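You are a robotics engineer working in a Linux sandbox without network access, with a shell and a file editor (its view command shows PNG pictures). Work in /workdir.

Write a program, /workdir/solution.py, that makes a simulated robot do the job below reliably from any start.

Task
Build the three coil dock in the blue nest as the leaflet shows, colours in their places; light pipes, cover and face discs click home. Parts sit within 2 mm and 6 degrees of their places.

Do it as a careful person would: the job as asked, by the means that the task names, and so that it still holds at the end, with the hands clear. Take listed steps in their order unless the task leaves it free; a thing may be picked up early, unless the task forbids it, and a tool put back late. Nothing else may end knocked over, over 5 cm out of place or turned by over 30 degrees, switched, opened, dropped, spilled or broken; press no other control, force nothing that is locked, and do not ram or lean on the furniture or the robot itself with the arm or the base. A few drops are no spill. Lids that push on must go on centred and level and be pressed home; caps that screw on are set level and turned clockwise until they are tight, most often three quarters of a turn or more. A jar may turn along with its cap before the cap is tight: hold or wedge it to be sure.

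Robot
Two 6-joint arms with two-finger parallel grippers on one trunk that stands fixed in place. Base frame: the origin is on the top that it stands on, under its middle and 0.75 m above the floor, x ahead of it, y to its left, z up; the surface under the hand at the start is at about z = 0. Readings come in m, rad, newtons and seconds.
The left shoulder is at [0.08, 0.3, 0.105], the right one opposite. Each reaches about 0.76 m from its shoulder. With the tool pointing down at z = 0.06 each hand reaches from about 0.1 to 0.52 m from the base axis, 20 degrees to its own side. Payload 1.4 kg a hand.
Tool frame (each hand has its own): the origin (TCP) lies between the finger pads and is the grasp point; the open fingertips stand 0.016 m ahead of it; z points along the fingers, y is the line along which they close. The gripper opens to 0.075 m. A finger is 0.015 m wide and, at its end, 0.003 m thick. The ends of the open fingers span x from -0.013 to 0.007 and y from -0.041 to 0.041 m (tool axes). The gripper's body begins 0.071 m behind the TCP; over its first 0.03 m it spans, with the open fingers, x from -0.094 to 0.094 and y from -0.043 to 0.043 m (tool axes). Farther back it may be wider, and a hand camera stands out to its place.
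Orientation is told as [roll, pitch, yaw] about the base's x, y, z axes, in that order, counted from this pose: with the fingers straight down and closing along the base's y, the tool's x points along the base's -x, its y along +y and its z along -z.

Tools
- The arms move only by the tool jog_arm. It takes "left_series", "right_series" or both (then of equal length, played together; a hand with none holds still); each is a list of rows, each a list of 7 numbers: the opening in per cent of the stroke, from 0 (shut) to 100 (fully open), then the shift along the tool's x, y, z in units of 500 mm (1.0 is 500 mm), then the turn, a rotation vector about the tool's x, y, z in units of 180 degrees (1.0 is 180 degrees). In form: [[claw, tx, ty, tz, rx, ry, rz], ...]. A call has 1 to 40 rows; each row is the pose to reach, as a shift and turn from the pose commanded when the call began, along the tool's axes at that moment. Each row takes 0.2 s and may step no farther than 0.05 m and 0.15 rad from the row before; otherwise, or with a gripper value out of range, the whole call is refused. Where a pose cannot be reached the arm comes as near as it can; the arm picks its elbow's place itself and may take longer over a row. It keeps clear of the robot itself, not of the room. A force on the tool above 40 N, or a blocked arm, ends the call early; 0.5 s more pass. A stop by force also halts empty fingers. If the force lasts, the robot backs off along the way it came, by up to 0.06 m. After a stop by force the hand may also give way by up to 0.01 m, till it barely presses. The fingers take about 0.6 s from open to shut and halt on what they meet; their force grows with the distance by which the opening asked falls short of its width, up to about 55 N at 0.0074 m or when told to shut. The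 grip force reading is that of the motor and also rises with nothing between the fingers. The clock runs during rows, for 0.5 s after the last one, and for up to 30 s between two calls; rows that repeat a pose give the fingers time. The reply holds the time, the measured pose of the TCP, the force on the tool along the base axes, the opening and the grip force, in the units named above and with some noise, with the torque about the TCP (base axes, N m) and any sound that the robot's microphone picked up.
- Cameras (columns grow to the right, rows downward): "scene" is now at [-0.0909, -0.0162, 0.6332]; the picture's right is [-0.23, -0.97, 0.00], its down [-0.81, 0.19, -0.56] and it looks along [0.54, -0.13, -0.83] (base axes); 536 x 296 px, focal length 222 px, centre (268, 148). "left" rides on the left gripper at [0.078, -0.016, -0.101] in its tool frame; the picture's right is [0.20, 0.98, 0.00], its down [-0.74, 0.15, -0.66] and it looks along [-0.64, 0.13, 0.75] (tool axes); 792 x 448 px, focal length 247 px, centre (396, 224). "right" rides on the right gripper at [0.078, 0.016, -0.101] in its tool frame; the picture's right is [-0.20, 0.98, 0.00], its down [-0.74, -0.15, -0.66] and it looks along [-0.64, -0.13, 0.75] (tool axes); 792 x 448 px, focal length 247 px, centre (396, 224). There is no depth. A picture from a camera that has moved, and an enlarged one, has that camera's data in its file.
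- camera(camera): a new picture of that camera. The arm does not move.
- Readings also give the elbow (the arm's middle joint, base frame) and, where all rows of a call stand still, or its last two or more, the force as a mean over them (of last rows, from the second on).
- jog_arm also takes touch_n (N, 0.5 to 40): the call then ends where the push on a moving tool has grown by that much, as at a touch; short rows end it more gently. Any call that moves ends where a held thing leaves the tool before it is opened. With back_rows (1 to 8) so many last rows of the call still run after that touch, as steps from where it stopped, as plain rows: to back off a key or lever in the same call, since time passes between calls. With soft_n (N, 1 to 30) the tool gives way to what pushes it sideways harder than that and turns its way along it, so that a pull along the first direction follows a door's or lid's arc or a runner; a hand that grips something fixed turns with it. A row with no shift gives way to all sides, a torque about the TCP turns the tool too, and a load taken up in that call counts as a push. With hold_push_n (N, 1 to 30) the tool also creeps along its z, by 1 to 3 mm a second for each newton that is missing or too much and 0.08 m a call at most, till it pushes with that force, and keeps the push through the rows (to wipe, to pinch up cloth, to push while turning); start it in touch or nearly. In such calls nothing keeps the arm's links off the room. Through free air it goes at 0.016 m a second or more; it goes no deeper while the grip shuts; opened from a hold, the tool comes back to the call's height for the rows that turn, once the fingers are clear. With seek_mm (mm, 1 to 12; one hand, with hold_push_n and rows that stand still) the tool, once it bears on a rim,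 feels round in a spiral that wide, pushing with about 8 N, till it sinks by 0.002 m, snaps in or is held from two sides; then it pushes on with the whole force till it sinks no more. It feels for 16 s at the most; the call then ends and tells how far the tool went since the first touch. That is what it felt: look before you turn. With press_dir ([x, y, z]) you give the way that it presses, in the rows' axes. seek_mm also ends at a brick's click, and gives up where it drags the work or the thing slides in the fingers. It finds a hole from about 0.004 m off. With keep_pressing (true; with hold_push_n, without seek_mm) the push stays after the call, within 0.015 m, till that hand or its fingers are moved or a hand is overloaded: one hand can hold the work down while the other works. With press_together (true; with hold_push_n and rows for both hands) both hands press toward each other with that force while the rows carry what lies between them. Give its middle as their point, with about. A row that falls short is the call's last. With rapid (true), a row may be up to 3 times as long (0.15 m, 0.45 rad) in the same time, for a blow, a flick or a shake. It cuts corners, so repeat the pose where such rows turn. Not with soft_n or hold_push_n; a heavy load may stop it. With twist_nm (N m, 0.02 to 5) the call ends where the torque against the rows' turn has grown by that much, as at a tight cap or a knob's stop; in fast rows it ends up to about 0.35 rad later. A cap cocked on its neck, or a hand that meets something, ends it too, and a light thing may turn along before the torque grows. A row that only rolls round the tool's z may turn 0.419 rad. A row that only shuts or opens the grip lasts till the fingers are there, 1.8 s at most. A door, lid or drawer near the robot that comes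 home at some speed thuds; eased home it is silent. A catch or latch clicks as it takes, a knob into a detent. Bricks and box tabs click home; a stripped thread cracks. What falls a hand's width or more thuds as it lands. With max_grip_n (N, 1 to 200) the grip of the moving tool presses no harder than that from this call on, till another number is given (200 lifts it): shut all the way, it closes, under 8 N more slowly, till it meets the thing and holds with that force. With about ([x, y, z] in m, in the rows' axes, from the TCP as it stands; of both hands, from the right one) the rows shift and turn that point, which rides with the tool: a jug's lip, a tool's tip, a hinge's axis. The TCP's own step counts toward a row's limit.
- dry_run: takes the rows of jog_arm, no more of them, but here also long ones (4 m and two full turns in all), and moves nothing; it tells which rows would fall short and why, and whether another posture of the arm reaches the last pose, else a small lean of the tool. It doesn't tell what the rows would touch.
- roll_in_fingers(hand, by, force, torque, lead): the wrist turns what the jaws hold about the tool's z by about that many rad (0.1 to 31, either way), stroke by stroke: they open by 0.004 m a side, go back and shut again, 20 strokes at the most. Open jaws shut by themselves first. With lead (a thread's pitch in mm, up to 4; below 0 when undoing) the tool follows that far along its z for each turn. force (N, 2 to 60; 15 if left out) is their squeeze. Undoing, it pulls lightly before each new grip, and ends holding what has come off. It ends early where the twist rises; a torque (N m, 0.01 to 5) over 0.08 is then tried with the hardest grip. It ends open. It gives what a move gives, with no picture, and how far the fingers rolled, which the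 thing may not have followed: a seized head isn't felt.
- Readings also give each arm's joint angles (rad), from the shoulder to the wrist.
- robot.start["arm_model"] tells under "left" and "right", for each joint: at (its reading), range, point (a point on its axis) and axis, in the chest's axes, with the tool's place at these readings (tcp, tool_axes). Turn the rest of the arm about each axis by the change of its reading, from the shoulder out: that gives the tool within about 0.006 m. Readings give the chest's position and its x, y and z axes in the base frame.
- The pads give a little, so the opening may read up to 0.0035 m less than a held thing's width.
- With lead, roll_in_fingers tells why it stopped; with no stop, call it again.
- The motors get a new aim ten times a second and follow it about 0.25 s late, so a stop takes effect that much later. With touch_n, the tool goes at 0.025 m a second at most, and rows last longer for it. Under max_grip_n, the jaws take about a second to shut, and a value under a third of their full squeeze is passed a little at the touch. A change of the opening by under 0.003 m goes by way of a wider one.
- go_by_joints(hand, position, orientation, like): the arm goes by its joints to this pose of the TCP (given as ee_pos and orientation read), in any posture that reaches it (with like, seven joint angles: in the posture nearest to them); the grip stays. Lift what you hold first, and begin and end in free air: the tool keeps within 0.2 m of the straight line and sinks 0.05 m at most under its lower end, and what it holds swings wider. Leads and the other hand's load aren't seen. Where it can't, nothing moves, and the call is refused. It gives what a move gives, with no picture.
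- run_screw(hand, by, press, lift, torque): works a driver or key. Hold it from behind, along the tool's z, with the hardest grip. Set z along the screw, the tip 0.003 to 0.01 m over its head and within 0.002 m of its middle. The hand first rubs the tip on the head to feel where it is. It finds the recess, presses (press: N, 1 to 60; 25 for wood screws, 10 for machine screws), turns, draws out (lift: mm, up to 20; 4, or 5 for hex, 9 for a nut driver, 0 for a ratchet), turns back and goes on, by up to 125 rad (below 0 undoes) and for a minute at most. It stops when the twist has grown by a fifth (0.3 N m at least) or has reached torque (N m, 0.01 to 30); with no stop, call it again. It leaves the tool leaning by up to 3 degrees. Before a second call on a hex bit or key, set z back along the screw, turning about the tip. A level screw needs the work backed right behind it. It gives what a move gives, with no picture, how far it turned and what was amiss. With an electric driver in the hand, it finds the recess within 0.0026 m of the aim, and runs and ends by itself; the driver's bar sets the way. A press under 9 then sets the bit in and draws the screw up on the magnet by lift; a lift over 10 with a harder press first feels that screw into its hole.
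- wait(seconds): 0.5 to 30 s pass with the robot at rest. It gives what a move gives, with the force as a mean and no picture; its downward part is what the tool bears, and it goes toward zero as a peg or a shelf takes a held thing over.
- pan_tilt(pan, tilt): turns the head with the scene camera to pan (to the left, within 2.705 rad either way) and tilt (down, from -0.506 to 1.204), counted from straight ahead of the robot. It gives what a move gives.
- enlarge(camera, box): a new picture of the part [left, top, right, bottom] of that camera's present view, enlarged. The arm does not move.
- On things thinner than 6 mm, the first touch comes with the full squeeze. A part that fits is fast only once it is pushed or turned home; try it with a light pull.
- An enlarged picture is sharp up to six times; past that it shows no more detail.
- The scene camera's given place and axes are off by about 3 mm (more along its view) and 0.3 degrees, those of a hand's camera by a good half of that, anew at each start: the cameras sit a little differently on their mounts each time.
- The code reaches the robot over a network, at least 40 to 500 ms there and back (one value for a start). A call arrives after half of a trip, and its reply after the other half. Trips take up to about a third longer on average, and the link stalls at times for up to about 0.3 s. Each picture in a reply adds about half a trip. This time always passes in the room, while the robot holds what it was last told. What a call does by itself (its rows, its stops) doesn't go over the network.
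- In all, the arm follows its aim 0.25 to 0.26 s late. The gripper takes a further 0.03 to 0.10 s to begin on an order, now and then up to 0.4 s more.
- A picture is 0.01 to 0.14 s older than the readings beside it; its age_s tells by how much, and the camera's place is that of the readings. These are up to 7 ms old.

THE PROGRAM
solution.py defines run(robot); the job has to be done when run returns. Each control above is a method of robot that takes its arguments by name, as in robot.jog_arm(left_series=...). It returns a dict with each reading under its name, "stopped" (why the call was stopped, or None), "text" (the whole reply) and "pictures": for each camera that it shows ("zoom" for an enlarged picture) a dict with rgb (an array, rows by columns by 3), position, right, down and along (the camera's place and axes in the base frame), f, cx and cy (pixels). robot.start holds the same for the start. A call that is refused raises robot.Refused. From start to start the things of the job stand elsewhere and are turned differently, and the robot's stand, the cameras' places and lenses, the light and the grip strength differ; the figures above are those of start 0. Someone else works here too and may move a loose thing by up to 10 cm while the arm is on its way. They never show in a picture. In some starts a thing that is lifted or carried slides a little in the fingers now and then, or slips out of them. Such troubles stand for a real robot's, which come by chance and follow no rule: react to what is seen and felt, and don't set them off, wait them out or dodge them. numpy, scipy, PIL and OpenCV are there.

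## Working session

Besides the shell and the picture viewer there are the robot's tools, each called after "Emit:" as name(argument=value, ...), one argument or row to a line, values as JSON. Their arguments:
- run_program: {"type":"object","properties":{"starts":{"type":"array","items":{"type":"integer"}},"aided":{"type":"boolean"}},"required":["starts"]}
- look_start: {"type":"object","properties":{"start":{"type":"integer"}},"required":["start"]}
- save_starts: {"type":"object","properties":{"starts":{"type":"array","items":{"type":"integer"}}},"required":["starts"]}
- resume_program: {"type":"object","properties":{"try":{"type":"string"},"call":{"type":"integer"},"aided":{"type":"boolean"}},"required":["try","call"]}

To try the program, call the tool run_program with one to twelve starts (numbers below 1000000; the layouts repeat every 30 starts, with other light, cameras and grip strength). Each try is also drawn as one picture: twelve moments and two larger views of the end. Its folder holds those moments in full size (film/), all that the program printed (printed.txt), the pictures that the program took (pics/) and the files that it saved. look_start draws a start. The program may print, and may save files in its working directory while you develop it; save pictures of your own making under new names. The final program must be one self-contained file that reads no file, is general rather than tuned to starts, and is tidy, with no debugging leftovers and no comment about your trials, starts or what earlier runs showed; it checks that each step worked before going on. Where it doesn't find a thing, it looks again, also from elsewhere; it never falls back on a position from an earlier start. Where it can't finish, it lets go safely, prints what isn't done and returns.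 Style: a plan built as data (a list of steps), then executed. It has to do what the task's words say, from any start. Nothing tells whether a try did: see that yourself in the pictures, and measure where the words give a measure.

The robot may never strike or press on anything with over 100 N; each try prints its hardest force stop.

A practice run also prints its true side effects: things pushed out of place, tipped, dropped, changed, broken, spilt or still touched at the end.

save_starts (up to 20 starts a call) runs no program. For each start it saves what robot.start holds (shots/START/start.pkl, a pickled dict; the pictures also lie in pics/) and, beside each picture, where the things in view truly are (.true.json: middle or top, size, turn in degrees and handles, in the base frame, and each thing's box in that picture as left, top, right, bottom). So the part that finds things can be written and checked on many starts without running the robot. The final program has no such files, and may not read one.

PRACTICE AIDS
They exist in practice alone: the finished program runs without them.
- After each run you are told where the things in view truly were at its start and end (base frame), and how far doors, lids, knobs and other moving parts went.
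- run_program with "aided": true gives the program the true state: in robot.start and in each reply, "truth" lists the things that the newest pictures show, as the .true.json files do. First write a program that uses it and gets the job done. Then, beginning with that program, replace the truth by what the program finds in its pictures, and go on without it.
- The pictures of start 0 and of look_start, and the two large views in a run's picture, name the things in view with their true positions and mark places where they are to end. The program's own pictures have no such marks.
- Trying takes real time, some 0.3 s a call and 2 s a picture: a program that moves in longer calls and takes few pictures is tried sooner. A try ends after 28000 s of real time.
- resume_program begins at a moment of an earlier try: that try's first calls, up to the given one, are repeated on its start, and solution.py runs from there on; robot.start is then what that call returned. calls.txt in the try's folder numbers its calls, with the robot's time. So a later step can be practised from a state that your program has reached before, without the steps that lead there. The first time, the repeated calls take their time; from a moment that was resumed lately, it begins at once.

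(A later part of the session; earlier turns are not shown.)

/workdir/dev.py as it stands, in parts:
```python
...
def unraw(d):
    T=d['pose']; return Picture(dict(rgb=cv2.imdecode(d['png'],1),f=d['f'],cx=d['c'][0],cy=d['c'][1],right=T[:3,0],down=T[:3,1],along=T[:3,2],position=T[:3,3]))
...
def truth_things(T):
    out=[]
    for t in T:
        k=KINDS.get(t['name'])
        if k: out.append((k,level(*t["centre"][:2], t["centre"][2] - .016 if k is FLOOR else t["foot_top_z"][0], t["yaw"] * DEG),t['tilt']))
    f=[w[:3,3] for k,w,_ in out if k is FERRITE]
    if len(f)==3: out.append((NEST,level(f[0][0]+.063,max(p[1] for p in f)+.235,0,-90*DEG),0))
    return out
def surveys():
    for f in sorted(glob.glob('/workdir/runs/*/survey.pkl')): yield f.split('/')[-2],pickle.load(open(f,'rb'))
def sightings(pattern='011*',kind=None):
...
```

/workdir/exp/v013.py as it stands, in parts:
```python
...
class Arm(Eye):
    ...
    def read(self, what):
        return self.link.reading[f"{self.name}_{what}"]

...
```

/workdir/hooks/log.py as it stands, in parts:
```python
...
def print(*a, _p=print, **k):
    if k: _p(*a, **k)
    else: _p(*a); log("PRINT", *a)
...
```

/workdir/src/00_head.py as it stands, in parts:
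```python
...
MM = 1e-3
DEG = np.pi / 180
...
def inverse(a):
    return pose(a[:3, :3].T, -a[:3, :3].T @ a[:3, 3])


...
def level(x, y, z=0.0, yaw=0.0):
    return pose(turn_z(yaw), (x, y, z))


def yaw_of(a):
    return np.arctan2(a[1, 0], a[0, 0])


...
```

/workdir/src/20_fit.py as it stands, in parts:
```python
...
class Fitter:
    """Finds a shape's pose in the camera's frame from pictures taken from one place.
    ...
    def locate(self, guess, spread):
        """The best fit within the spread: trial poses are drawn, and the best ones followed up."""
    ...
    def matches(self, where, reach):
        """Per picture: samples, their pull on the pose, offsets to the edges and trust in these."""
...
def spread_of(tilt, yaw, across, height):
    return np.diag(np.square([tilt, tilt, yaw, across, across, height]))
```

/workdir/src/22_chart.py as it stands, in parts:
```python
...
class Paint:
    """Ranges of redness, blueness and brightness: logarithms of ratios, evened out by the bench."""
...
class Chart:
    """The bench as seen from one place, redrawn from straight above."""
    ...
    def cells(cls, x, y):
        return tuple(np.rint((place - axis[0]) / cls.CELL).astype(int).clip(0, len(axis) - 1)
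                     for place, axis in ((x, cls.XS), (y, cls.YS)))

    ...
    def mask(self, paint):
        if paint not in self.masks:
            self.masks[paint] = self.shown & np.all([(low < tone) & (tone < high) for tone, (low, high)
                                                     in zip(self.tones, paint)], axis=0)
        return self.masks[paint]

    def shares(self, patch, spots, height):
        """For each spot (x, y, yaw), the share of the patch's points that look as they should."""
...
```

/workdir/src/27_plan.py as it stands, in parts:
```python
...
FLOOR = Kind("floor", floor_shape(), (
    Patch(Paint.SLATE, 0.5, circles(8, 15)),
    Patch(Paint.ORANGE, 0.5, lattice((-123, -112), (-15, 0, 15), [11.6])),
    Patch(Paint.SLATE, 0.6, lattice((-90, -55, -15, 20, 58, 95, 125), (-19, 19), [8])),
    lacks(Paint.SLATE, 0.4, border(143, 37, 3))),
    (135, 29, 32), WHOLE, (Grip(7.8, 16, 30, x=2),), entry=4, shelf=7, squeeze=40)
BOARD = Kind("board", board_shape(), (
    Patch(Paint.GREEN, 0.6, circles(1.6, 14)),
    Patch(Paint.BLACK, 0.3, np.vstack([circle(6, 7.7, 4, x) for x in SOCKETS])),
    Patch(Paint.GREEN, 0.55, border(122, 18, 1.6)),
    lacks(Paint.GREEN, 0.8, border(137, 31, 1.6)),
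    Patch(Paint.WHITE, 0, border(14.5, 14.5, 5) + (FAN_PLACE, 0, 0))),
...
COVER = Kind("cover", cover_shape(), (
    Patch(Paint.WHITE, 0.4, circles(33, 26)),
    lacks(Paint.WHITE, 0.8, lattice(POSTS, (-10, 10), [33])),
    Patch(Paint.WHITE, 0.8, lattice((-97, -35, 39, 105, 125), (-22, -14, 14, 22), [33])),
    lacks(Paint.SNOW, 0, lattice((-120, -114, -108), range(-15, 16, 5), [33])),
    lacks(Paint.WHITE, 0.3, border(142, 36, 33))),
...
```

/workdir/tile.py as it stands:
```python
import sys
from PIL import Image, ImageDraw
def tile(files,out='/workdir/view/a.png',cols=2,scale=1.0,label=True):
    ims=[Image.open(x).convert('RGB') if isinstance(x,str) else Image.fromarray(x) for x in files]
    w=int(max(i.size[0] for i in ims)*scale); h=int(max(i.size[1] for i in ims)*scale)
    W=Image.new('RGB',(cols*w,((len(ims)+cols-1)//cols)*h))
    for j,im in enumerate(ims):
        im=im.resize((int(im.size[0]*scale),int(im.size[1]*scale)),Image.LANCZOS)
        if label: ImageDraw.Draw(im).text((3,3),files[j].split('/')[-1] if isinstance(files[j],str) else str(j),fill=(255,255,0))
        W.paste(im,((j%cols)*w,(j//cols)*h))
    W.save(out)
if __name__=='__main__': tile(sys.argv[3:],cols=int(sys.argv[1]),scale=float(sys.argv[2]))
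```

View /workdir/view/a.png

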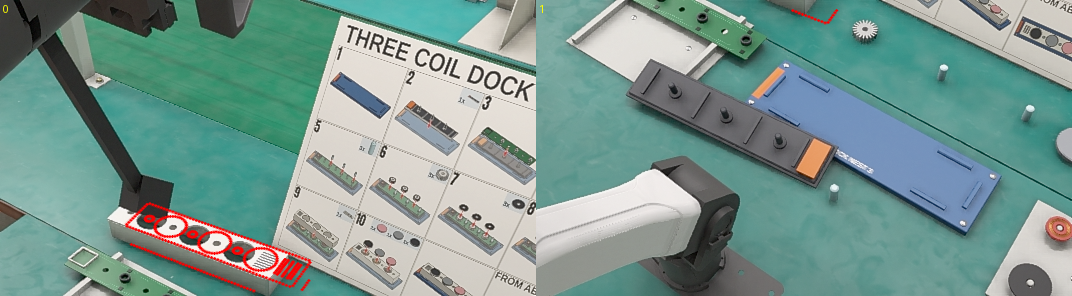

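```bash
cd /workdir && cat > /tmp/s4.py <<'E'
exec(open('/workdir/dev.py').read())
for name,S in surveys():
    if name[-2:] != sys.argv[1]: continue
    T=truth_things(S['truth']); w=[w for k,w,_ in T if k is COVER][0]
    v=S['views'][0]; pics=[unraw(t) for t in v['tiles']]; C=Chart(pics,pics[0].pose)
    i,j=Chart.cells(w[0,3]+.025,w[1,3]+.03); sl=np.s_[i-60:i+60,j-130:j+130]
    ims=[(np.stack([m[sl]]*3,-1)*255).astype('uint8') for m in (C.mask(Paint.WHITE),C.mask(Paint.SNOW))]+[np.clip(np.stack([t[sl]*k+128]*3,-1),0,255).astype('uint8') for t,k in zip(C.tones,(400,400,100))]
    tile(ims,cols=2,scale=2)
    for sp in ([w[0,3],w[1,3],yaw_of(w)],[.441,.515,96*DEG]): print([C.shares(p,np.array([sp]),0).round(2) for p in COVER.looks])
E
python /tmp/s4.py 37
```

```text
[array([0.5]), array([0.67]), array([0.55]), array([0.38]), array([0.66])]
[array([0.6]), array([0.]), array([0.4]), array([1.]), array([0.81])]
```

View /workdir/view/a.png

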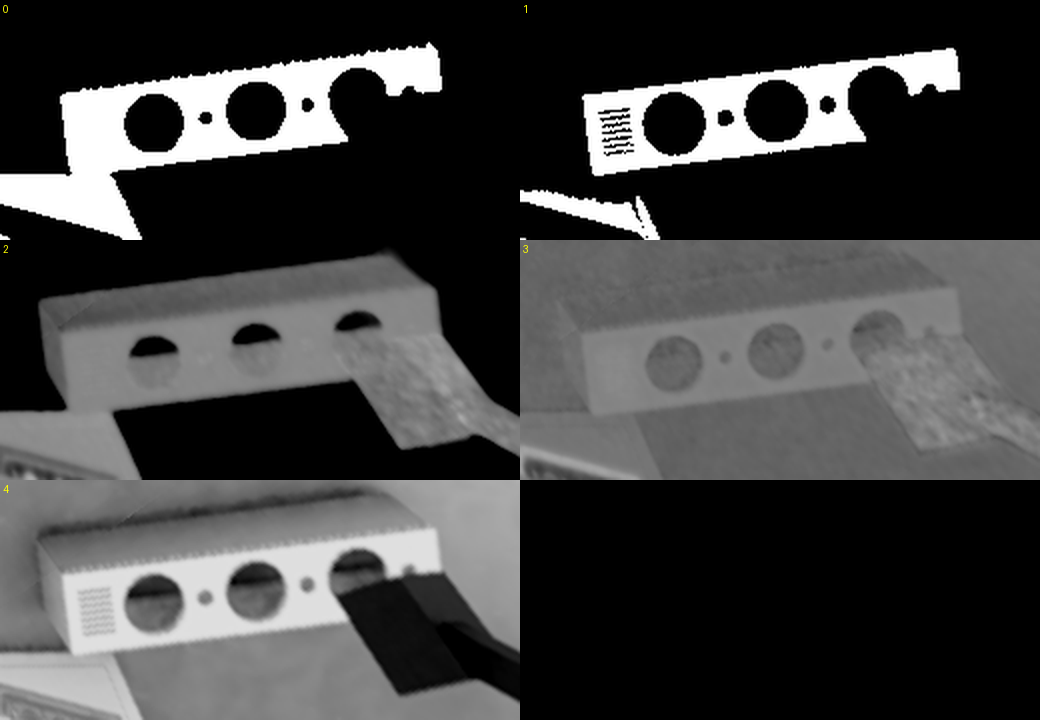

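```bash
cd /workdir && cat > /tmp/s5.py <<'E'
exec(open('/workdir/dev.py').read())
for name,S in surveys():
    if name[-2:] != '37': continue
    v=S['views'][0]; pics=[unraw(t) for t in v['tiles']]; cam=pics[0].pose
    F=Fitter(pics,COVER.shape)
    for w in (level(.441,.515,0,96*DEG),level(.441,.551,0,96*DEG),level(.441,.551,0,-84*DEG)):
        f=F.locate(inverse(cam)@w,spread_of(.01,.04,.005,.004)); print((cam@f.pose)[:3,3],f.support,f.count)
        for p,rows,pull,miss,trust,sigma in F.matches(f.pose,.2*MM): print('  ',p.f,len(rows),np.histogram(trust,[0,.2,.4,.6,.8,.9,1])[0],np.percentile(np.abs(miss),[25,50,75,90]))
E
python /tmp/s5.py
```

```text
[0.438 0.529 0.001] 0.6865915023950445 427
   637.4 413 [ 70  25  33  47  32 206] [0.187 0.326 0.641 1.168]
   637.4 14 [8 1 0 1 0 4] [0.184 0.485 0.668 1.275]
[ 0.44   0.554 -0.004] 0.9075472302702479 427
   637.4 420 [ 14   8   3   7   6 382] [0.136 0.339 0.601 0.762]
   637.4 7 [0 0 1 0 1 5] [0.399 0.426 0.546 0.753]
[ 0.437  0.555 -0.001] 0.8107857373926068 427
   637.4 421 [ 47  16   5  21  29 303] [0.194 0.411 0.842 1.267]
   637.4 6 [0 0 0 1 2 3] [0.46  0.678 0.886 0.916]
```

```bash
cd /workdir && cat > /tmp/flip.py <<'E'
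exec(open('/workdir/dev.py').read())
for K in (BOARD,COVER,FLOOR):
  last=None
  for d in sightings('01[34]*',K.name):
    if d['eye']=='scene' or d['name'][:-4]==last: continue
    last=d['name'][:-4]
    F=Fitter(d['pictures'],K.shape,d['blinds']); sp=spread_of(.01,.01,.003,.001)
    a=F.locate(d['pose'],sp); b=F.locate(d['pose']@level(.004,0,0,np.pi),sp)
    print(K.name,d['name'],d['held'],'%.2f n%d | flipped %.2f n%d'%(a.support,a.count,b.support,b.count))
E
python /tmp/flip.py
```

```text
board 013_50:036 False 0.84 n313 | flipped 0.74 n315
board 013_60:048 False 0.85 n315 | flipped 0.76 n317
board 013_62:044 False 0.85 n314 | flipped 0.74 n317
board 014_103:036 False 0.85 n315 | flipped 0.76 n317
board 014_93:060 False 0.87 n317 | flipped 0.78 n317
board 014_99:051 False 0.88 n316 | flipped 0.78 n314
cover 013_50:266 False 0.95 n251 | flipped 0.77 n306
cover 013_60:266 False 0.95 n248 | flipped 0.76 n304
cover 014_103:265 False 0.96 n244 | flipped 0.76 n299
cover 014_93:283 False 0.96 n296 | flipped 0.95 n239
floor 013_50:024 False 0.83 n503 | flipped 0.73 n494
floor 013_60:024 False 0.82 n335 | flipped 0.75 n339
floor 013_62:024 False 0.78 n372 | flipped 0.79 n407
floor 014_103:024 False 0.88 n414 | flipped 0.78 n413
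floor 014_93:040 False 0.82 n313 | flipped 0.80 n316
floor 014_99:031 False 0.90 n485 | flipped 0.81 n486
```

```bash
cd /workdir && grep -n "black face\|pink face\|grey face\|PRESS\|!!\|PRINT" runs/014_start103/log.txt | sed -n '1,200p' | cut -c1-200 | tail -n 50 | head -12; echo; awk '/TAKE pink face/{f=1} f' runs/014_start103/log.txt | cut -c1-190
```

```text
631:[486 1867s] TAKE black face disc [0.505, -0.452, -0.0] tilt 0 to [0.297, 0.047, 0.04] right cost 1.7 pitch 8 yaw 14 -> 89
633:[488 1872s]   see#283 right black face disc  FAIL 0.68 0.70 n=56 r(1.8 -0.5 0.1) t(5.7 16.7 0.2) cpu 0.3
634:[489 1874s]   see#284 right black face disc  OK 0.75 0.78 n=56 r(0.7 -0.2 0.3) t(5.8 16.7 0.0) cpu 0.3
635:[489 1874s] TAKE black face disc [0.51, -0.438, -0.0] tilt 1 to [0.297, 0.047, 0.04] right cost 1.8 pitch 8 yaw 44 -> 89
637:[491 1879s]   see#285 right black face disc  OK 0.74 0.70 n=56 r(-0.1 -0.3 0.2) t(4.0 1.9 -2.0) cpu 0.3
639:[493 1883s]   see#286 right black face disc  OK 0.89 n=56 r(-1.1 1.0 0.2) t(1.5 2.1 -1.6) cpu 0.1
641:[495 1886s]   see#287 right black face disc  OK 0.89 n=56 r(-0.5 0.7 0.0) t(0.2 0.4 -1.5) cpu 0.1
645:[499 1894s]   see#288 right black face disc HELD OK 0.93 n=45 r(-0.7 0.6 0.0) t(0.8 0.4 0.0) cpu 0.1
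648:[502 1907s]   see#290 right black face disc HELD OK 0.94 n=39 r(0.2 -0.1 0.0) t(0.3 0.2 -0.5) cpu 0.0
651:[504 1910s]   see#292 right black face disc HELD OK 0.93 n=45 r(0.1 -0.2 0.0) t(0.2 0.2 -0.3) cpu 0.0
654:[506 1913s]   see#294 right black face disc HELD OK 0.93 n=45 r(0.1 -0.3 0.0) t(0.1 0.1 -0.2) cpu 0.0
657:[508 1916s]   see#296 right black face disc HELD OK 0.94 n=45 r(0.1 -0.1 0.0) t(0.2 0.1 -0.2) cpu 0.0

[544 2032s] TAKE pink face disc [0.046, -0.099, -0.0] tilt 0 to [0.295, -0.101, 0.04] right cost 1.1 pitch -0 yaw -1 -> 89
[546 2041s]   move right n=47  at [ 42.8 -98.9  50.9] err [-0.4 -0.2  1.4] dq [ 0 -8  0  3 -2  4] F [-0.  1.  0.] w 74.5
[547 2043s]   see#313 right pink face disc  OK 0.93 n=56 r(0.3 0.4 -0.1) t(0.7 -0.1 0.0) cpu 0.1
[548 2045s]   move right n=7  at [ 43.2 -99.1  31.7] err [-0.3 -0.2 -0.7] dq [ 0  2  2 -3 -1 -4] F [-0. -1.  0.] w 62.3
[549 2046s]   see#314 right pink face disc  OK 0.94 n=56 r(0.2 0.5 0.1) t(-1.2 -0.2 0.3) cpu 0.1
[550 2048s]   move right n=4  at [ 43.7 -99.6  22.7] err [ 0.3 -0.6 -0.1] dq [-2 -5  4 -2 -1  0] F [-1. -1.  0.] w 62.3
[551 2049s]   see#315 right pink face disc  OK 0.93 n=56 r(0.2 0.3 0.0) t(-0.1 -0.1 0.1) cpu 0.1
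[552 2052s]   grip right 0.0 -> 50.5 N 17.7
[553 2055s]   move right n=9  at [ 43.6 -98.6  49.1] err [-0.1  0.7  0.2] dq [ 2 -5  2 -5  1  1] F [ 0.  0. -1.] w 50.5
[554 2057s]   see#316 right pink face disc HELD OK 0.92 n=45 r(-0.1 0.4 0.0) t(-0.2 -0.2 0.2) cpu 0.1
[556 2069s]   move right n=47  at [ 295.3 -103.9   82.5] err [ 0.4 -0.7  0.3] dq [-5 -3  2 -1 -5 -3] F [-1. -0.  0.] w 50.5
[557 2070s]   see#317 right nest  OK 0.79 n=424 r(-0.0 0.0 0.0) t(-0.4 0.1 0.4) cpu 0.2
[557 2070s]   see#318 right pink face disc HELD OK 0.93 n=45 r(-0.1 -0.5 -0.0) t(0.1 -0.0 -0.1) cpu 0.0
[558 2073s]   move right n=5  at [ 295.  -102.    71.7] err [ 0.2  1.1 -0.7] dq [ 1  3 -2 -2 -3  1] F [1. 0. 0.] w 50.5
[559 2075s]   see#319 right nest  OK 0.81 n=376 r(-0.0 0.1 0.1) t(-0.5 -0.5 0.4) cpu 0.3
[559 2075s]   see#320 right pink face disc HELD OK 0.92 n=45 r(-0.0 -0.2 -0.0) t(0.1 0.0 -0.2) cpu 0.0
[560 2076s]   move right n=2  at [ 293.4 -103.3   71.1] err [-1.4 -0.2 -0.3] dq [3 0 2 3 1 0] F [ 0. -0. -2.] w 50.5
[561 2078s]   see#321 right nest  OK 0.83 n=387 r(-0.1 0.0 -0.0) t(0.4 0.2 0.3) cpu 0.2
[561 2078s]   see#322 right pink face disc HELD OK 0.92 n=45 r(0.0 -0.1 -0.0) t(0.1 -0.0 -0.2) cpu 0.0
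[562 2079s]   move right n=2  at [ 296.5 -102.2   72.3] err [1.7 0.9 0.9] dq [-2  2 -7  0 -1 -5] F [-1. -1.  0.] w 50.5
[563 2081s]   see#323 right nest  OK 0.80 n=373 r(-0.0 0.0 -0.0) t(-0.0 -0.1 -0.1) cpu 0.2
[563 2081s]   see#324 right pink face disc HELD OK 0.92 n=45 r(-0.1 -0.1 -0.0) t(0.0 0.0 -0.1) cpu 0.0
[564 2082s]   move right n=2  at [ 294.  -103.3   71.7] err [-0.8 -0.2  0.2] dq [ 2 -3  3  0  1  1] F [ 1.  0. -0.] w 50.5
[565 2084s]   see#325 right nest  OK 0.83 n=393 r(-0.1 0.0 0.0) t(-0.1 -0.4 -0.0) cpu 0.2
[565 2084s]   see#326 right pink face disc HELD OK 0.90 n=45 r(-0.0 -0.1 -0.0) t(0.1 -0.0 -0.2) cpu 0.0
[566 2090s]   move right n=7  at [ 294.9 -103.3   63.9] err [ 0.1 -0.2  0.4] dq [ 0 -4  3 -3  2  0] F [-1.  0.  1.] w 50.5
[567 2097s]   !! jog_arm None ['heard: snap']
[567 2097s]   move right n=2 push 3 at [ 295.  -102.8   61.7] err [ 0.2  0.3 -0.8] dq [-1  2  0 -3 -2  1] F [-2. -1.  2.] w 50.5
[568 2102s]   !! jog_arm None ['heard: pop']
[568 2102s]   move right n=2  at [ 294.7 -103.    63.2] err [-0.   0.1  0.7] dq [ 0 -1 -1  2 -1 -1] F [2. 1. 2.] w 50.5
[569 2104s]   see#327 right nest  OK 0.84 n=405 r(-0.1 0.0 0.0) t(0.2 -0.2 0.2) cpu 0.2
[569 2104s]   see#328 right pink face disc HELD OK 0.92 n=24 r(0.0 0.0 -0.0) t(0.0 -0.0 -0.1) cpu 0.0
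[569 2104s] INSERT pink face disc True  r(-0.0 -0.1 -0.0) t(0.3 -0.0 0.7)
[570 2107s]   grip right 60.0 -> 60.0 N 0.1
[571 2109s]   move right n=7  at [ 294.8 -102.9   83.8] err [-0.2 -0.1  0. ] dq [ 0  0  1  1  0 -2] F [ 0.  0. -1.] w 60.0
[572 2110s]   see#329 right nest  OK 0.81 n=535 r(-0.0 0.0 -0.1) t(0.6 0.5 0.3) cpu 0.2
[573 2112s]   see#330 right pink face disc  OK 0.87 n=56 r(-0.0 0.6 0.0) t(0.3 -0.1 0.9) cpu 0.2
[573 2112s] CHECK pink face disc r(-0.0 0.5 0.0) t(0.3 -0.1 0.7)
[573 2112s] PRESS
[574 2113s]   move right n=4  at [ 294.4 -102.1   93.8] err [0.  0.3 0.1] dq [ 0  2 -3  2 -2 -1] F [ 0.  0. -0.] w 60.0
[575 2117s]   move right n=17  at [ 292.3 -102.2   82.6] err [-0.4 -0.2 -0.1] dq [ 0 -5  7 -5  0  2] F [ 0.  0. -0.] w 0.0
[576 2120s]   see#331 right nest  OK 0.84 n=681 r(-0.0 0.0 -0.0) t(-0.5 0.1 -0.3) cpu 1.2
[577 2122s]   move right n=5  at [ 291.5 -102.2   70.7] err [-1.1 -0.2 -1. ] dq [ 1 -5 10 -7 -1  1] F [ 1.  0. -0.] w 0.0
[578 2129s]   !! jog_arm None ['heard: snap, pop']
[578 2129s]   move right n=4 push 15 at [ 291.7 -102.5   65.9] err [-0.9 -0.5 -1.8] dq [-2  6  1  2 -5  2] F [ 1.  0. 23.] w 0.0
[579 2133s]   move right n=9  at [ 291.2 -102.3   91.4] err [-0.5  0.2  0.5] dq [ 0 -1  0  1 -3 -2] F [0. 1. 0.] w 0.0
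[580 2135s]   move right n=6  at [ 292.6 -102.6   83.2] err [-0.1 -0.5  0.5] dq [-1 -1 -1  3  1  2] F [0. 0. 0.] w 0.0
[581 2137s]   see#332 right nest  OK 0.85 n=651 r(-0.0 -0.0 -0.2) t(0.9 0.8 -0.2) cpu 0.3
[582 2139s]   move right n=6  at [ 292.2 -102.9   71. ] err [-0.4 -0.9 -0.7] dq [-2  2  2  1  0  0] F [ 0.  0. -0.] w 0.0
[583 2145s]   move right n=4 push 28 at [ 290.9 -103.9   62.3] err [-1.7 -1.9 -5.4] dq [ 1 16  5  2  4  3] F [ 1.  1. 30.] w 0.0
[584 2149s]   move right n=9  at [ 291.5 -103.1   87.2] err [ 0.5  0.8 -0.1] dq [ 0  0  0 -3 -2  0] F [-0.  0.  0.] w 0.0
[585 2150s]   grip right 40.0 -> 39.8 N 0.0
[586 2152s]   see#333 right nest  OK 0.85 n=626 r(-0.0 -0.0 0.1) t(0.2 -0.7 0.2) cpu 0.3
[587 2153s]   see#334 right pink face disc  OK 0.87 n=28 r(-0.2 0.2 0.0) t(0.1 -0.0 0.3) cpu 0.2
[587 2153s] CHECK pink face disc r(-0.2 0.1 0.0) t(0.1 -0.1 0.2)
[588 2154s]   move right n=2  at [ 292.5 -102.5   87.4] err [0.5 0.8 0.2] dq [ 1 -1 -1 -3  0  1] F [-2. -1. -0.] w 39.8
[589 2156s]   move right n=10  at [ 293.1 -101.7  118.3] err [0.6 0.8 0.9] dq [ 1  4 -9  5  0  1] F [ 0. -1. -1.] w 39.8
[591 2161s]   move right n=40  at [ 292.2 -258.3  532.9] err [-1.7 -1.7 -2.3] dq [-18  -9   9   4 -15   5] F [ 0.  0. -1.] w 39.8
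[591 2161s] PRINT The dock is built.
[591 2161s] END cpu 125
```

```bash
cd /workdir && ls runs/014_start103 | head -20; sed -n '565,590p' runs/014_start103/calls.txt | cut -c1-220; ls runs/014_start103/film; grep -h "heard" runs/01[1-4]_start*/log.txt | sed 's/.*!! //' | sort | uniq -c
```

```text
calls.txt
film
film.png
log.txt
ov
pics
printed.txt
scan1.pkl
scan2.pkl
solution.py
565 1149.5 s enlarge
566 1152.2 s jog_arm
567 1154.3 s jog_arm
568 1155.7 s jog_arm
569 1155.9 s enlarge
570 1157.7 s jog_arm
571 1160.0 s jog_arm
572 1160.2 s enlarge
573 1160.8 s enlarge
574 1162.8 s jog_arm
575 1167.2 s jog_arm
576 1167.5 s enlarge
577 1170.8 s jog_arm
578 1173.3 s jog_arm
579 1176.1 s jog_arm
580 1178.4 s jog_arm
581 1178.7 s enlarge
582 1181.3 s jog_arm
583 1184.0 s jog_arm
584 1186.8 s jog_arm
585 1188.1 s jog_arm
586 1188.5 s enlarge
587 1189.3 s enlarge
588 1190.9 s jog_arm
589 1194.0 s jog_arm
590 1202.8 s jog_arm
00_0s.png
01_43s.png
02_107s.png
03_142s.png
04_217s.png
05_280s.png
06_398s.png
07_499s.png
08_691s.png
09_860s.png
10_1129s.png
11_1204s.png
      3 jog_arm None ['heard: pop']
      1 jog_arm None ['heard: pop, pop']
     44 jog_arm None ['heard: snap']
      1 jog_arm None ['heard: snap, pop']
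```

```bash
cd /workdir && for f in runs/01[134]_start*/log.txt; do awk -v f=$f '/TAKE/{k=$4" "$5} /heard/{getline n; print f, k, $0, n}' $f; done | sed 's/runs.//; s/_start/_/; s/.log.txt//; s/\[[0-9]* [0-9]*s\]//g; s/dq \[[^]]*\]//; s/!! jog_arm None//; s/  */ /g' | cut -c1-170; for r in 013_start50 013_start60 014_start93 014_start103; do grep -h "INSERT\|CHECK" runs/$r/log.txt | grep "pipe\|cover\|face" | sed 's/\[[0-9]* [0-9]*s\]//' | tr '\n' '|' | sed 's/ face disc//g; s/light //g; s/INSERT/\nI/g' ; echo; done
```

```text
011_14 light pipe ['heard: snap'] move right n=7 at [ 302. -137.6 50.1] err [-0.1 -0.2 -0.4] mv [ -9 8 26 -35 -8 -3] F [1. 0. 2.] w 8.7
011_14 light pipe ['heard: snap'] move right n=2 push 3 at [ 298.7 -213.6 49.7] err [-0.2 -0.5 -0.6] mv [-7 1 5 -6 -1 -2] F [1. 1. 4.] w 8.7
011_14 light pipe ['heard: snap'] move right n=7 at [ 303.1 -287.8 52.6] err [ 0. -0.6 0.4] mv [ -6 5 23 -33 0 -5] F [-0. -0. 1.] w 8.5
011_20 light pipe ['heard: snap'] move right n=2 push 3 at [293.8 -36.1 49. ] err [ 0.1 0.4 -0.7] mv [-5 3 3 -4 0 -3] F [-0. -1. 0.] w 8.4
011_20 light pipe ['heard: snap'] move right n=7 at [ 293.6 -110.6 50.4] err [ 0.2 0. -0.2] mv [ 2 14 14 -28 -2 2] F [ 1. -0. 0.] w 8.7
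011_20 light pipe ['heard: snap'] move right n=2 push 3 at [ 293.7 -184.5 50.6] err [ 0. -0.2 -0.9] mv [ 1 4 5 -8 0 6] F [-1. -0. 4.] w 8.6
011_25 light pipe ['heard: snap'] move right n=2 push 3 at [ 298.5 -138.2 49.5] err [-0.2 0.4 -0.8] mv [ 7 0 4 -4 -2 -1] F [1. 0. 1.] w 8.8
011_25 light pipe ['heard: snap'] move right n=2 push 8 at [ 300.5 -211.3 46.1] err [ 0.6 -0.4 -1.9] mv [-8 -1 8 -9 0 3] F [-1. 0. -0.] w 8.8
011_25 light pipe ['heard: snap'] move right n=7 at [ 301.3 -287.6 55.3] err [-0.3 -0.6 -0. ] mv [ -6 7 23 -32 -3 -2] F [ 0. -1. 1.] w 8.6
011_25 ferrite [0.237, ['heard: pop, pop'] move right n=31 at [ 234.6 -478.3 54.9] err [-0.5 -0.2 -1. ] mv [-962 11 -4 -22 16 -175] F [-0. 0. 1.] w 74.2
013_50 light pipe ['heard: snap'] move right n=2 push 8 at [293.2 -35.3 51. ] err [-0.2 0.1 -1.7] F [0. 1. 8.] w 8.7
013_50 light pipe ['heard: snap'] move right n=2 push 3 at [ 292. -110.4 50.9] err [-0.1 0.7 0.3] F [-0. -0. 1.] w 8.6
013_50 light pipe ['heard: snap'] move right n=7 at [ 291.1 -184.6 50.9] err [-0.4 0. -1.2] F [2. 1. 1.] w 9.1
013_50 light pipe ['heard: pop'] move right n=10 at [ 292.7 -185.4 100.5] err [1. 0.5 1. ] F [ 1. 0. -1.] w 8.9
013_50 light pipe ['heard: snap'] move right n=2 push 3 at [ 289.9 -183. 48.5] err [-0.4 -0.3 -1.5] F [2. 0. 8.] w 8.5
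013_50 cover [0.523, ['heard: snap'] move left n=3 push 3 at [291.8 -66.1 48. ] err [-0.5 0.5 -0.2] F [ 3. -3. 12.] w 57.7
013_50 black face ['heard: snap'] move right n=2 push 3 at [292.5 -1.1 61.8] err [-0.1 0.6 -1. ] F [-2. -2. -0.] w 50.5
013_50 grey face ['heard: snap'] move right n=2 push 3 at [292.1 -75.6 61.8] err [-0.2 0.4 -0.5] F [-1. -0. 3.] w 50.9
013_50 pink face ['heard: snap'] move right n=2 push 3 at [ 291.9 -150.4 62.9] err [-0.1 0.1 0.1] F [-0. 0. 1.] w 50.8
013_60 light pipe ['heard: snap'] move left n=2 push 3 at [295.1 16.6 49.9] err [-0.4 -0.6 -0.5] F [ 2. -2. 6.] w 8.8
013_60 light pipe ['heard: snap'] move left n=2 push 3 at [301.2 -56.6 47.9] err [ 0.1 0.1 -0.9] F [-0. 0. 5.] w 8.4
013_60 light pipe ['heard: snap'] move right n=7 at [ 296.6 -133.4 51.5] err [ 0.2 -0.5 -1.5] F [0. 2. 4.] w 9.0
013_60 light pipe ['heard: pop'] move right n=12 at [ 294.8 -133.6 86.6] err [0.1 0.3 0.4] F [-1. -0. -1.] w 8.8
013_60 light pipe ['heard: snap'] move right n=2 push 3 at [ 294.6 -134.5 50.2] err [-0.1 -0.5 -0.4] F [1. 1. 4.] w 8.8
013_60 cover [0.441, ['heard: snap'] move left n=4 push 3 at [295.3 -18. 46.5] err [-0.1 0.1 0.1] F [-0. 1. 6.] w 57.8
013_60 black face ['heard: snap'] move right n=2 push 8 at [295.3 48.5 62.7] err [-0.2 0.4 -2.4] F [1. 1. 9.] w 50.5
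013_60 grey face ['heard: snap'] move right n=2 push 3 at [295.1 -25.1 62.1] err [-0.1 0.1 -0.7] F [0. 2. 5.] w 50.4
013_60 pink face ['heard: snap'] move right n=2 push 3 at [295.2 -99.6 63.3] err [-0.2 -0.4 -0.9] F [1. 2. 9.] w 50.9
013_62 light pipe ['heard: snap'] move left n=2 push 8 at [294.4 118.5 49.4] err [ 0.2 -0.9 -1.4] F [-0. 1. 6.] w 8.9
013_62 light pipe ['heard: snap'] move left n=3 push 3 at [296.1 43.6 50.4] err [ 0.2 -0.5 -0.4] F [-0. -0. 3.] w 9.0
013_62 light pipe ['heard: snap'] move right n=2 push 3 at [293.8 -33.7 50.3] err [ 0.1 0.7 -1.7] F [ 0. -0. 1.] w 8.7
014_103 light pipe ['heard: snap'] move right n=2 push 3 at [299. 9.7 49. ] err [-0.2 -0. -0.7] F [1. 1. 4.] w 8.6
014_103 light pipe ['heard: snap'] move left n=2 push 3 at [298.4 -61.5 48.2] err [-0.5 0.1 -0.6] F [-1. 1. 3.] w 8.7
014_103 light pipe ['heard: snap'] move right n=2 push 3 at [ 290.1 -140.2 50.7] err [ 0.1 -0.4 -1.1] F [1. 0. 3.] w 8.7
014_103 cover [0.445, ['heard: snap'] move left n=4 push 3 at [295.8 -19.8 48. ] err [-0.3 -0.1 0.9] F [-1. 1. 1.] w 57.5
014_103 black face ['heard: snap'] move right n=2 push 8 at [297.6 44. 61.6] err [ 0.3 0.9 -2.1] F [-2. -1. 3.] w 50.7
014_103 grey face ['heard: snap'] move right n=2 push 3 at [296. -29.2 62.3] err [ 0.2 0.2 -0.6] F [1. 3. 9.] w 50.4
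014_103 pink face ['heard: snap'] move right n=2 push 3 at [ 295. -102.8 61.7] err [ 0.2 0.3 -0.8] F [-2. -1. 2.] w 50.5
014_103 pink face ['heard: pop'] move right n=2 at [ 294.7 -103. 63.2] err [-0. 0.1 0.7] F [2. 1. 2.] w 50.5
014_103 pink face ['heard: snap, pop'] move right n=4 push 15 at [ 291.7 -102.5 65.9] err [-0.9 -0.5 -1.8] F [ 1. 0. 23.] w 0.0
014_93 light pipe ['heard: snap'] move left n=2 push 3 at [294.8 163.6 48.4] err [-0.3 0.6 -0.2] F [-0. 0. 8.] w 8.6
014_93 light pipe ['heard: snap'] move left n=2 push 3 at [295.4 89.5 50.1] err [ 0.3 -0.1 -0.3] F [ 1. -1. 4.] w 8.7
014_93 light pipe ['heard: snap'] move right n=2 push 3 at [294.7 15.9 50.2] err [ 1.1 -1.3 -1.4] F [0. 0. 0.] w 8.9
014_93 cover [0.399, ['heard: snap'] move left n=5 push 3 at [299.5 128.3 43.6] err [-0.2 -0.1 0.5] F [-2. -0. 7.] w 58.8
014_93 black face ['heard: snap'] move left n=2 push 3 at [299.8 200.7 63.7] err [-0.3 -0.5 -0.3] F [ 1. -0. 2.] w 50.5
014_93 grey face ['heard: snap'] move left n=2 push 3 at [298.6 126.8 62. ] err [-0.4 -0.1 -0.2] F [ 2. -2. 7.] w 50.9
014_93 pink face ['heard: snap'] move right n=3 push 3 at [298. 45.5 62.3] err [-0. 0.4 -0.9] F [-1. -1. 4.] w 50.7
014_99 light pipe ['heard: snap'] move left n=2 push 3 at [287.4 271.5 50.1] err [-0.1 0.3 -0.7] F [ 2. -0. 2.] w 8.5
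014_99 light pipe ['heard: snap'] move left n=2 push 3 at [289.8 199.2 49.8] err [ 0.2 -0.1 -0.9] F [-0. -1. 2.] w 8.7
 
I pipe True snap r(0.0 0.1 -0.0) t(0.5 0.2 2.0)| CHECK pipe r(0.1 -0.1 0.0) t(0.0 0.0 0.4)| 
I pipe True snap r(-0.2 0.0 0.0) t(-0.6 0.0 0.9)| CHECK pipe r(-0.2 0.1 0.0) t(-0.1 0.1 0.4)| 
I pipe True  r(0.2 -0.1 0.0) t(-0.0 0.1 0.3)| CHECK pipe r(0.1 0.1 -0.0) t(-0.0 -0.2 0.2)| CHECK pipe r(0.3 0.3 -0.0) t(0.3 -0.2 -0.1)| 
I pipe True snap r(0.1 0.1 -0.0) t(-0.3 0.2 0.7)| CHECK pipe r(0.2 0.2 -0.0) t(0.0 -0.2 0.2)| 
I cover True snap r(-0.1 0.1 0.1) t(0.5 -0.1 0.7)| CHECK cover r(0.1 0.2 0.1) t(-0.0 -0.1 0.8)| 
I black True snap r(0.2 0.0 -0.0) t(1.0 -0.3 -0.7)| CHECK black r(-0.3 0.0 0.0) t(0.2 -0.1 -0.2)| 
I grey True snap r(0.2 -0.2 0.0) t(0.4 -0.2 0.0)| CHECK grey r(0.0 -0.2 0.0) t(-0.0 0.1 0.0)| 
I pink True snap r(-0.2 0.0 0.0) t(0.2 -0.0 0.2)| CHECK pink r(-0.0 0.1 0.0) t(-0.1 0.0 -0.1)|
 
I pipe True snap r(-0.0 -0.1 -0.0) t(0.5 -0.2 1.2)| CHECK pipe r(-0.0 -0.0 -0.0) t(0.0 -0.0 0.5)| 
I pipe True snap r(0.3 -0.0 0.0) t(0.5 -0.1 0.0)| CHECK pipe r(-0.2 -0.5 -0.0) t(-0.1 0.1 0.4)| 
I pipe True  r(-0.1 -0.0 -0.0) t(-0.3 -0.5 1.1)| CHECK pipe r(-0.0 -0.0 -0.0) t(-0.1 -0.0 0.5)| CHECK pipe r(-0.3 0.0 0.0) t(-0.1 0.2 0.2)| 
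I pipe True snap r(0.0 -0.0 0.0) t(-1.0 0.4 1.0)| CHECK pipe r(-0.1 0.1 0.0) t(-0.1 0.0 0.4)| 
I cover True snap r(-0.1 -0.1 0.0) t(0.0 -0.3 0.7)| CHECK cover r(-0.0 0.2 -0.1) t(0.1 0.1 0.9)| 
I black True snap r(0.0 -0.1 0.0) t(0.6 -0.5 2.2)| CHECK black r(-0.1 -0.2 -0.0) t(0.2 -0.2 -0.3)| 
I grey True snap r(0.0 0.1 -0.0) t(0.2 0.3 0.5)| CHECK grey r(-0.1 -0.2 -0.0) t(0.0 0.1 0.1)| 
I pink True snap r(-0.1 -0.1 -0.0) t(-0.1 -0.1 0.2)| CHECK pink r(-0.2 0.1 0.0) t(0.0 0.0 0.1)|
 
I pipe True snap r(-0.2 0.0 0.0) t(0.1 0.3 0.6)| CHECK pipe r(-0.1 -0.1 -0.0) t(-0.1 0.2 0.3)| 
I pipe True snap r(0.1 -0.1 0.0) t(0.2 0.3 0.7)| CHECK pipe r(-0.1 -0.1 -0.0) t(-0.1 0.1 0.3)| 
I pipe True snap r(0.3 0.1 -0.0) t(-0.3 0.7 1.4)| CHECK pipe r(0.2 0.2 -0.0) t(-0.3 -0.3 0.4)| 
I cover True snap r(-0.1 0.2 -0.1) t(-0.2 -0.3 1.4)| CHECK cover r(0.0 0.1 -0.0) t(-0.0 -0.1 0.9)| 
I black True snap r(-0.0 -0.1 -0.0) t(0.2 0.3 -0.5)| CHECK black r(0.1 -0.1 0.0) t(0.1 0.0 0.1)| 
I grey True snap r(-0.1 -0.1 -0.0) t(-0.2 -0.2 0.1)| CHECK grey r(-0.0 -0.1 -0.0) t(-0.1 -0.2 0.2)| 
I pink True snap r(0.1 -0.1 0.0) t(0.5 -0.3 -0.0)| CHECK pink r(-0.2 -0.1 -0.0) t(-0.0 0.1 -0.1)|
 
I pipe True snap r(0.1 0.0 -0.0) t(0.0 0.0 -0.3)| CHECK pipe r(0.6 -0.2 0.0) t(-0.1 -0.1 0.3)| 
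I pipe True snap r(-0.1 0.1 0.0) t(0.3 -0.0 1.1)| CHECK pipe r(-0.4 0.4 0.0) t(0.2 -0.0 0.4)| 
I pipe True snap r(-0.1 0.1 0.0) t(-0.0 -0.5 -0.5)| CHECK pipe r(-0.1 -0.2 -0.0) t(-0.2 -0.1 0.1)| 
I cover True snap r(0.1 -0.1 0.1) t(-0.2 0.1 1.3)| CHECK cover r(-0.0 0.1 -0.0) t(0.0 0.0 0.7)| 
I black True snap r(0.1 -0.1 0.0) t(0.8 0.3 -0.8)| CHECK black r(0.2 -0.1 0.0) t(0.2 0.3 -0.2)| 
I grey True snap r(-0.1 -0.1 -0.0) t(-0.1 -0.6 0.3)| CHECK grey r(-0.1 -0.0 -0.0) t(0.1 -0.3 0.4)| 
I pink True  r(-0.0 -0.1 -0.0) t(0.3 -0.0 0.7)| CHECK pink r(-0.0 0.5 0.0) t(0.3 -0.1 0.7)| CHECK pink r(-0.2 0.1 0.0) t(0.1 -0.1 0.2)|
```

```bash
cd /workdir && cat > solution.py <<'E'
import numpy as np
def run(robot):
    f=open('exp.txt','w',buffering=1)
    def jog(tag,dz,op=0,dx=0,dy=0,n=2,**k):
        r=robot.jog_arm(right_series=[[op,dx/500,dy/500,dz/500,0,0,0]]*n,**k)
        h=[l for l in r['text'].splitlines() if l.startswith('heard')]
        print(tag,np.round(np.array(r['right_ee_pos'])*1e3,1),np.round(r.get('right_mean force',r['right_ft_force']),0),round(r['right_gripper_width']*1e3,1),h,r['stopped'] or '',file=f)
    for rep in range(2):
        for i in range(16): jog('dn%d'%i,1.0)
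        for i in range(8): jog('up%d'%i,-2.0)
    jog('open',-2,85,n=4)
    jog('down',9.5,85,n=3)
    jog('shut',0,0,n=3,max_grip_n=20)
    for i in range(14): jog('pull%d'%i,-0.7)
    for i in range(20): jog('push%d'%i,0.9)
    for i in range(20): jog('pull%d'%i,-0.9)
    print('done')
E
```

```text
(no output)
```

Emit:
resume_program(
  try="014_start103",
  call=577,
)

```text
start 103: the program ran to its end; ended at 1272 s after 105 calls; force stops 0; side effects: dk face2 is still touched; picture: runs/015_start103/film.png
truly, at the start (base frame, m): dock floor middle [0.261, 0.102, 0.029], turned 90.0 degrees; green circuit board middle [0.335, 0.305, 0.018], turned -90.0 degrees; small fan middle [0.507, -0.301, 0.007], turned -86.0 degrees; finned heat sink middle [0.354, -0.55, 0.005], turned 74.0 degrees; ferrite disc middle [0.237, -0.255, 0.016], turned -90.0 degrees; blue rimmed coil middle [0.313, -0.33, 0.017], turned -90.0 degrees; finned heat sink middle [0.426, -0.449, 0.005], turned 12.0 degrees; ferrite disc middle [0.237, -0.33, 0.016], turned -90.0 degrees; yellow rimmed coil middle [0.313, -0.405, 0.017], turned -90.0 degrees; finned heat sink middle [0.447, -0.251, 0.005], turned 77.0 degrees; red rimmed coil middle [0.313, -0.255, 0.017], turned -90.0 degrees; light pipe middle [0.406, 0.039, 0.012], turned -106.0 degrees; white dock cover middle [0.443, 0.297, 0.017], turned 87.0 degrees; black face disc middle [0.518, -0.445, 0.005], turned 22.0 degrees; grey face disc middle [0.411, -0.045, 0.005], turned -138.0 degrees; pink face disc middle [0.051, -0.099, 0.005], turned 174.0 degrees
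truly, at the end (base frame, m): dock floor middle [0.3, -0.02, 0.026], turned -90.0 degrees; green circuit board middle [0.3, -0.021, 0.026], turned -90.0 degrees; blue rimmed coil middle [0.3, 0.052, 0.038], turned 45.0 degrees; light pipe middle [0.3, -0.06, 0.036], turned -136.0 degrees; light pipe middle [0.299, -0.134, 0.036], turned 158.0 degrees; white dock cover middle [0.3, -0.02, 0.037], turned -90.0 degrees; black face disc middle [0.3, 0.053, 0.054], turned 66.0 degrees; grey face disc middle [0.3, -0.021, 0.055], turned 12.0 degrees; pink face disc middle [0.3, -0.095, 0.055], turned -96.0 degrees; dock leaflet middle [0.594, 0.071, 0.133], turned -91.0 degrees
done
```

```bash
cd /workdir && cat runs/015_start103/exp.txt | awk '{$1=$1};1' | sed 's/\[\]//'
```

```text
dn0 [295.6 -90.1 71.9] [-1. 1. 1.] 0.1 
dn1 [295.4 -90.4 71. ] [0. 0. 1.] 0.1 ['heard: snap']
dn2 [295.2 -90.6 70.2] [1. 1. 4.] 0.1 
dn3 [295.1 -90.5 70. ] [ 1. -1. 5.] 0.1 
dn4 [295. -90.4 69.8] [2. 1. 8.] 0.1 
dn5 [295.2 -90.6 69.5] [ 2. 2. 12.] 0.1 
dn6 [295.1 -90.6 69.5] [ 2. 0. 11.] 0.1 
dn7 [294.9 -90.5 69.3] [ 2. 1. 14.] 0.1 
dn8 [294.6 -90.5 69.1] [ 2. 2. 16.] 0.1 ['heard: pop']
dn9 [294.4 -90.4 68.8] [ 0. 1. 16.] 0.1 
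dn10 [294.6 -90.7 68.8] [ 0. 0. 17.] 0.1 
dn11 [294.2 -90.5 68.6] [ 2. 1. 20.] 0.1 
dn12 [294.3 -90.9 68.1] [ 2. 1. 22.] 0.1 
dn13 [294. -90.9 67.9] [ 2. -0. 24.] 0.1 
dn14 [293.4 -92. 67.3] [ 0. 1. 25.] 0.1 
dn15 [292.9 -92. 66.9] [ 2. 0. 26.] 0.1 
up0 [293.8 -91.7 67.8] [ 2. 1. 24.] 0.1 
up1 [294.2 -91.2 68.2] [ 1. -0. 20.] 0.1 
up2 [294.3 -91.3 68.5] [ 0. 0. 18.] 0.1 
up3 [294.6 -91.2 69. ] [-0. -1. 12.] 0.1 
up4 [294.8 -91.3 69.4] [ 0. -0. 10.] 0.1 
up5 [294.8 -91.2 69.7] [-1. -1. 3.] 0.1 
up6 [294.9 -91.4 70.1] [-1. -1. 2.] 0.1 
up7 [295.9 -89.9 72. ] [-0. -1. -1.] 0.1 
dn0 [295.8 -89.8 71.6] [-0. -0. 1.] 0.1 
dn1 [295.6 -90.1 71.2] [0. 0. 0.] 0.1 
dn2 [295.2 -90.1 70.2] [2. 1. 4.] 0.1 
dn3 [295.8 -90.5 70. ] [2. 2. 6.] 0.1 
dn4 [295.6 -90.4 69.8] [2. 1. 8.] 0.1 
dn5 [295.6 -90.4 69.8] [2. 1. 8.] 0.1 
dn6 [295.4 -90.3 69.6] [ 3. 1. 11.] 0.1 
dn7 [295.3 -90.2 69.1] [ 2. 2. 14.] 0.1 
dn8 [295.2 -89.9 69. ] [ 0. 1. 12.] 0.1 
dn9 [295. -89.7 68.7] [ 0. -1. 14.] 0.1 
dn10 [294.6 -90.1 68.4] [ 4. 1. 18.] 0.1 
dn11 [294.6 -90.2 68.1] [ 3. 1. 20.] 0.1 
dn12 [294.2 -90.8 67.9] [ 3. 1. 22.] 0.1 
dn13 [294.3 -90.9 67.6] [ 2. 0. 24.] 0.1 
dn14 [294.2 -91.2 67.4] [ 1. 1. 25.] 0.1 
dn15 [293.2 -91.5 66.5] [ 4. 1. 26.] 0.1 
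up0 [294.3 -90.5 67.7] [ 2. 0. 23.] 0.1 
up1 [294.8 -90.4 68.1] [ 1. -0. 21.] 0.1 
up2 [294.7 -90.4 68.8] [ 1. 1. 16.] 0.1 
up3 [294.6 -90.1 69.3] [ 0. -1. 10.] 0.1 
up4 [295.2 -90.5 69.3] [-1. -1. 7.] 0.1 
up5 [295.4 -90.6 69.6] [-1. -1. 3.] 0.1 
up6 [295.6 -89.9 70.5] [-2. -2. -0.] 0.1 
up7 [296.6 -89. 72.1] [-1. -1. -0.] 0.1 
open [296.2 -89.3 73.7] [-1. -0. -0.] 64.1 
down [295.5 -89.9 65.7] [0. 0. 1.] 64.1 
shut [295.5 -90. 65.4] [-0. -0. 1.] 50.9 
pull0 [295.5 -90. 65.4] [1. 2. 2.] 50.9 
pull1 [295.5 -90. 65.4] [1. 2. 3.] 50.9 
pull2 [295.6 -90.2 65.6] [-1. -0. -1.] 50.9 
pull3 [296. -90.5 65.9] [ 1. 1. -0.] 50.9 
pull4 [296.1 -90.8 66.2] [ 1. 0. -3.] 50.9 
pull5 [296. -90.6 67.2] [ 0. -0. -1.] 50.9 
pull6 [295.9 -90.6 67.5] [ 0. -0. -2.] 50.9 
pull7 [296. -91.1 68.5] [-0. 0. -1.] 50.9 
pull8 [296.2 -90. 69. ] [-0. -0. -2.] 50.9 
pull9 [296. -90.4 69.5] [ 0. 0. -2.] 50.9 
pull10 [295.9 -90.5 69.7] [ 0. 0. -2.] 50.9 
pull11 [296.4 -90.1 72. ] [-0. -2. -1.] 50.9 
pull12 [296.1 -90. 72.2] [-0. -0. -1.] 50.9 
pull13 [296.6 -90.3 73.2] [-1. -1. -2.] 50.9 
push0 [296.7 -90.3 73.3] [ 0. 0. -2.] 50.9 
push1 [296.4 -90.2 72.8] [ 0. -1. -0.] 50.9 
push2 [295.7 -90.6 71.9] [ 0. 0. -1.] 50.9 
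push3 [296.2 -90.6 71.4] [ 0. 0. -0.] 50.9 
push4 [296.2 -90.6 71.4] [-0. 0. 0.] 50.9 
push5 [296.8 -90.5 69.6] [ 0. -0. -0.] 50.9 
push6 [296.5 -90.4 68.7] [1. 1. 0.] 50.9 
push7 [296.4 -90.4 67.7] [1. 0. 0.] 50.9 
push8 [295.7 -90.3 66.8] [2. 1. 0.] 50.9 
push9 [295.8 -90.5 66.3] [2. 2. 2.] 50.9 
push10 [296.1 -90.2 66.1] [-0. -1. 2.] 50.9 
push11 [296. -90.1 65.8] [ 1. -0. 3.] 50.9 
push12 [295.7 -90.2 65.3] [1. 0. 6.] 50.9 
push13 [295.6 -90.1 64.9] [1. 1. 7.] 50.9 
push14 [295.6 -90.4 64.4] [ 3. 1. 10.] 50.9 
push15 [295.6 -90.4 64.4] [ 2. 2. 11.] 50.9 
push16 [295.5 -90.4 64.1] [ 1. 0. 12.] 50.9 
push17 [295.4 -90.4 63.9] [ 3. 0. 16.] 50.9 
push18 [295.2 -90.4 63.8] [ 3. 1. 16.] 50.9 
push19 [295.1 -90.4 63.6] [ 3. 2. 18.] 50.9 
pull0 [295.1 -90.4 63.7] [ 2. 1. 16.] 50.9 
pull1 [295.1 -90.4 63.7] [ 2. 1. 15.] 50.9 
pull2 [295.2 -90.3 63.9] [ 1. -0. 13.] 50.9 
pull3 [295.2 -90.3 64.1] [ 0. -2. 9.] 50.9 
pull4 [295.5 -90.4 64.4] [ 1. -0. 8.] 50.9 
pull5 [295.5 -90.2 64.4] [-1. -0. 7.] 50.9 
pull6 [295.5 -90.1 64.5] [-2. -2. 4.] 50.9 
pull7 [295.5 -90.3 64.8] [ 0. -0. 4.] 50.9 
pull8 [295.5 -90.3 64.8] [-0. 0. 3.] 50.9 
pull9 [296.2 -90.3 65.2] [-1. -1. -1.] 50.9 
pull10 [296.3 -90.5 65.6] [-2. -1. -1.] 50.9 
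pull11 [296. -90.3 65.9] [-0. -0. -2.] 50.9 
pull12 [296.1 -90.3 67.1] [-0. -0. -1.] 50.9 
pull13 [296.2 -90.2 68.4] [-1. -2. -3.] 50.9 
pull14 [296.3 -89.6 69.6] [-0. -2. -2.] 50.9 
pull15 [296.5 -89.6 70.5] [ 0. 1. -1.] 50.9 
pull16 [296. -89.6 70.9] [-1. -0. -2.] 50.9 
pull17 [296.9 -89.1 72. ] [-1. 0. -2.] 50.9 
pull18 [296. -89.4 72.3] [ 0. 0. -2.] 50.9 
pull19 [296.5 -89.9 73.2] [ 0. 0. -2.] 50.9 
```

```bash
cd /workdir && cat > exp/h.py <<'E'
import numpy as np
def run(robot):
    f=open('exp.txt','w',buffering=1)
    def jog(tag,dz,op=0,dx=0,dy=0,n=2,**k):
        r=robot.jog_arm(right_series=[[op,dx/500,dy/500,dz/500,0,0,0]]*n,**k)
        h=[l[7:] for l in r['text'].splitlines() if l.startswith('heard')]
        F=r.get('right_mean force',r['right_ft_force'])
        print(tag,'%.1f'%(r['right_ee_pos'][2]*1e3),'F%.0f'%F[2],*h,r['stopped'] or '',end=' | ',file=f)
        return h
    body(jog,robot)
    print('done')
E
cp exp/h.py solution.py; cat >> solution.py <<'E'
def body(jog,robot):
    jog('open',0,85,n=4)
    jog('down',6.5,85,n=3)
    jog('shut',0,0,n=3,max_grip_n=20)
    for i in range(12): jog('pull',-0.7)
E
```

```text
(no output)
```

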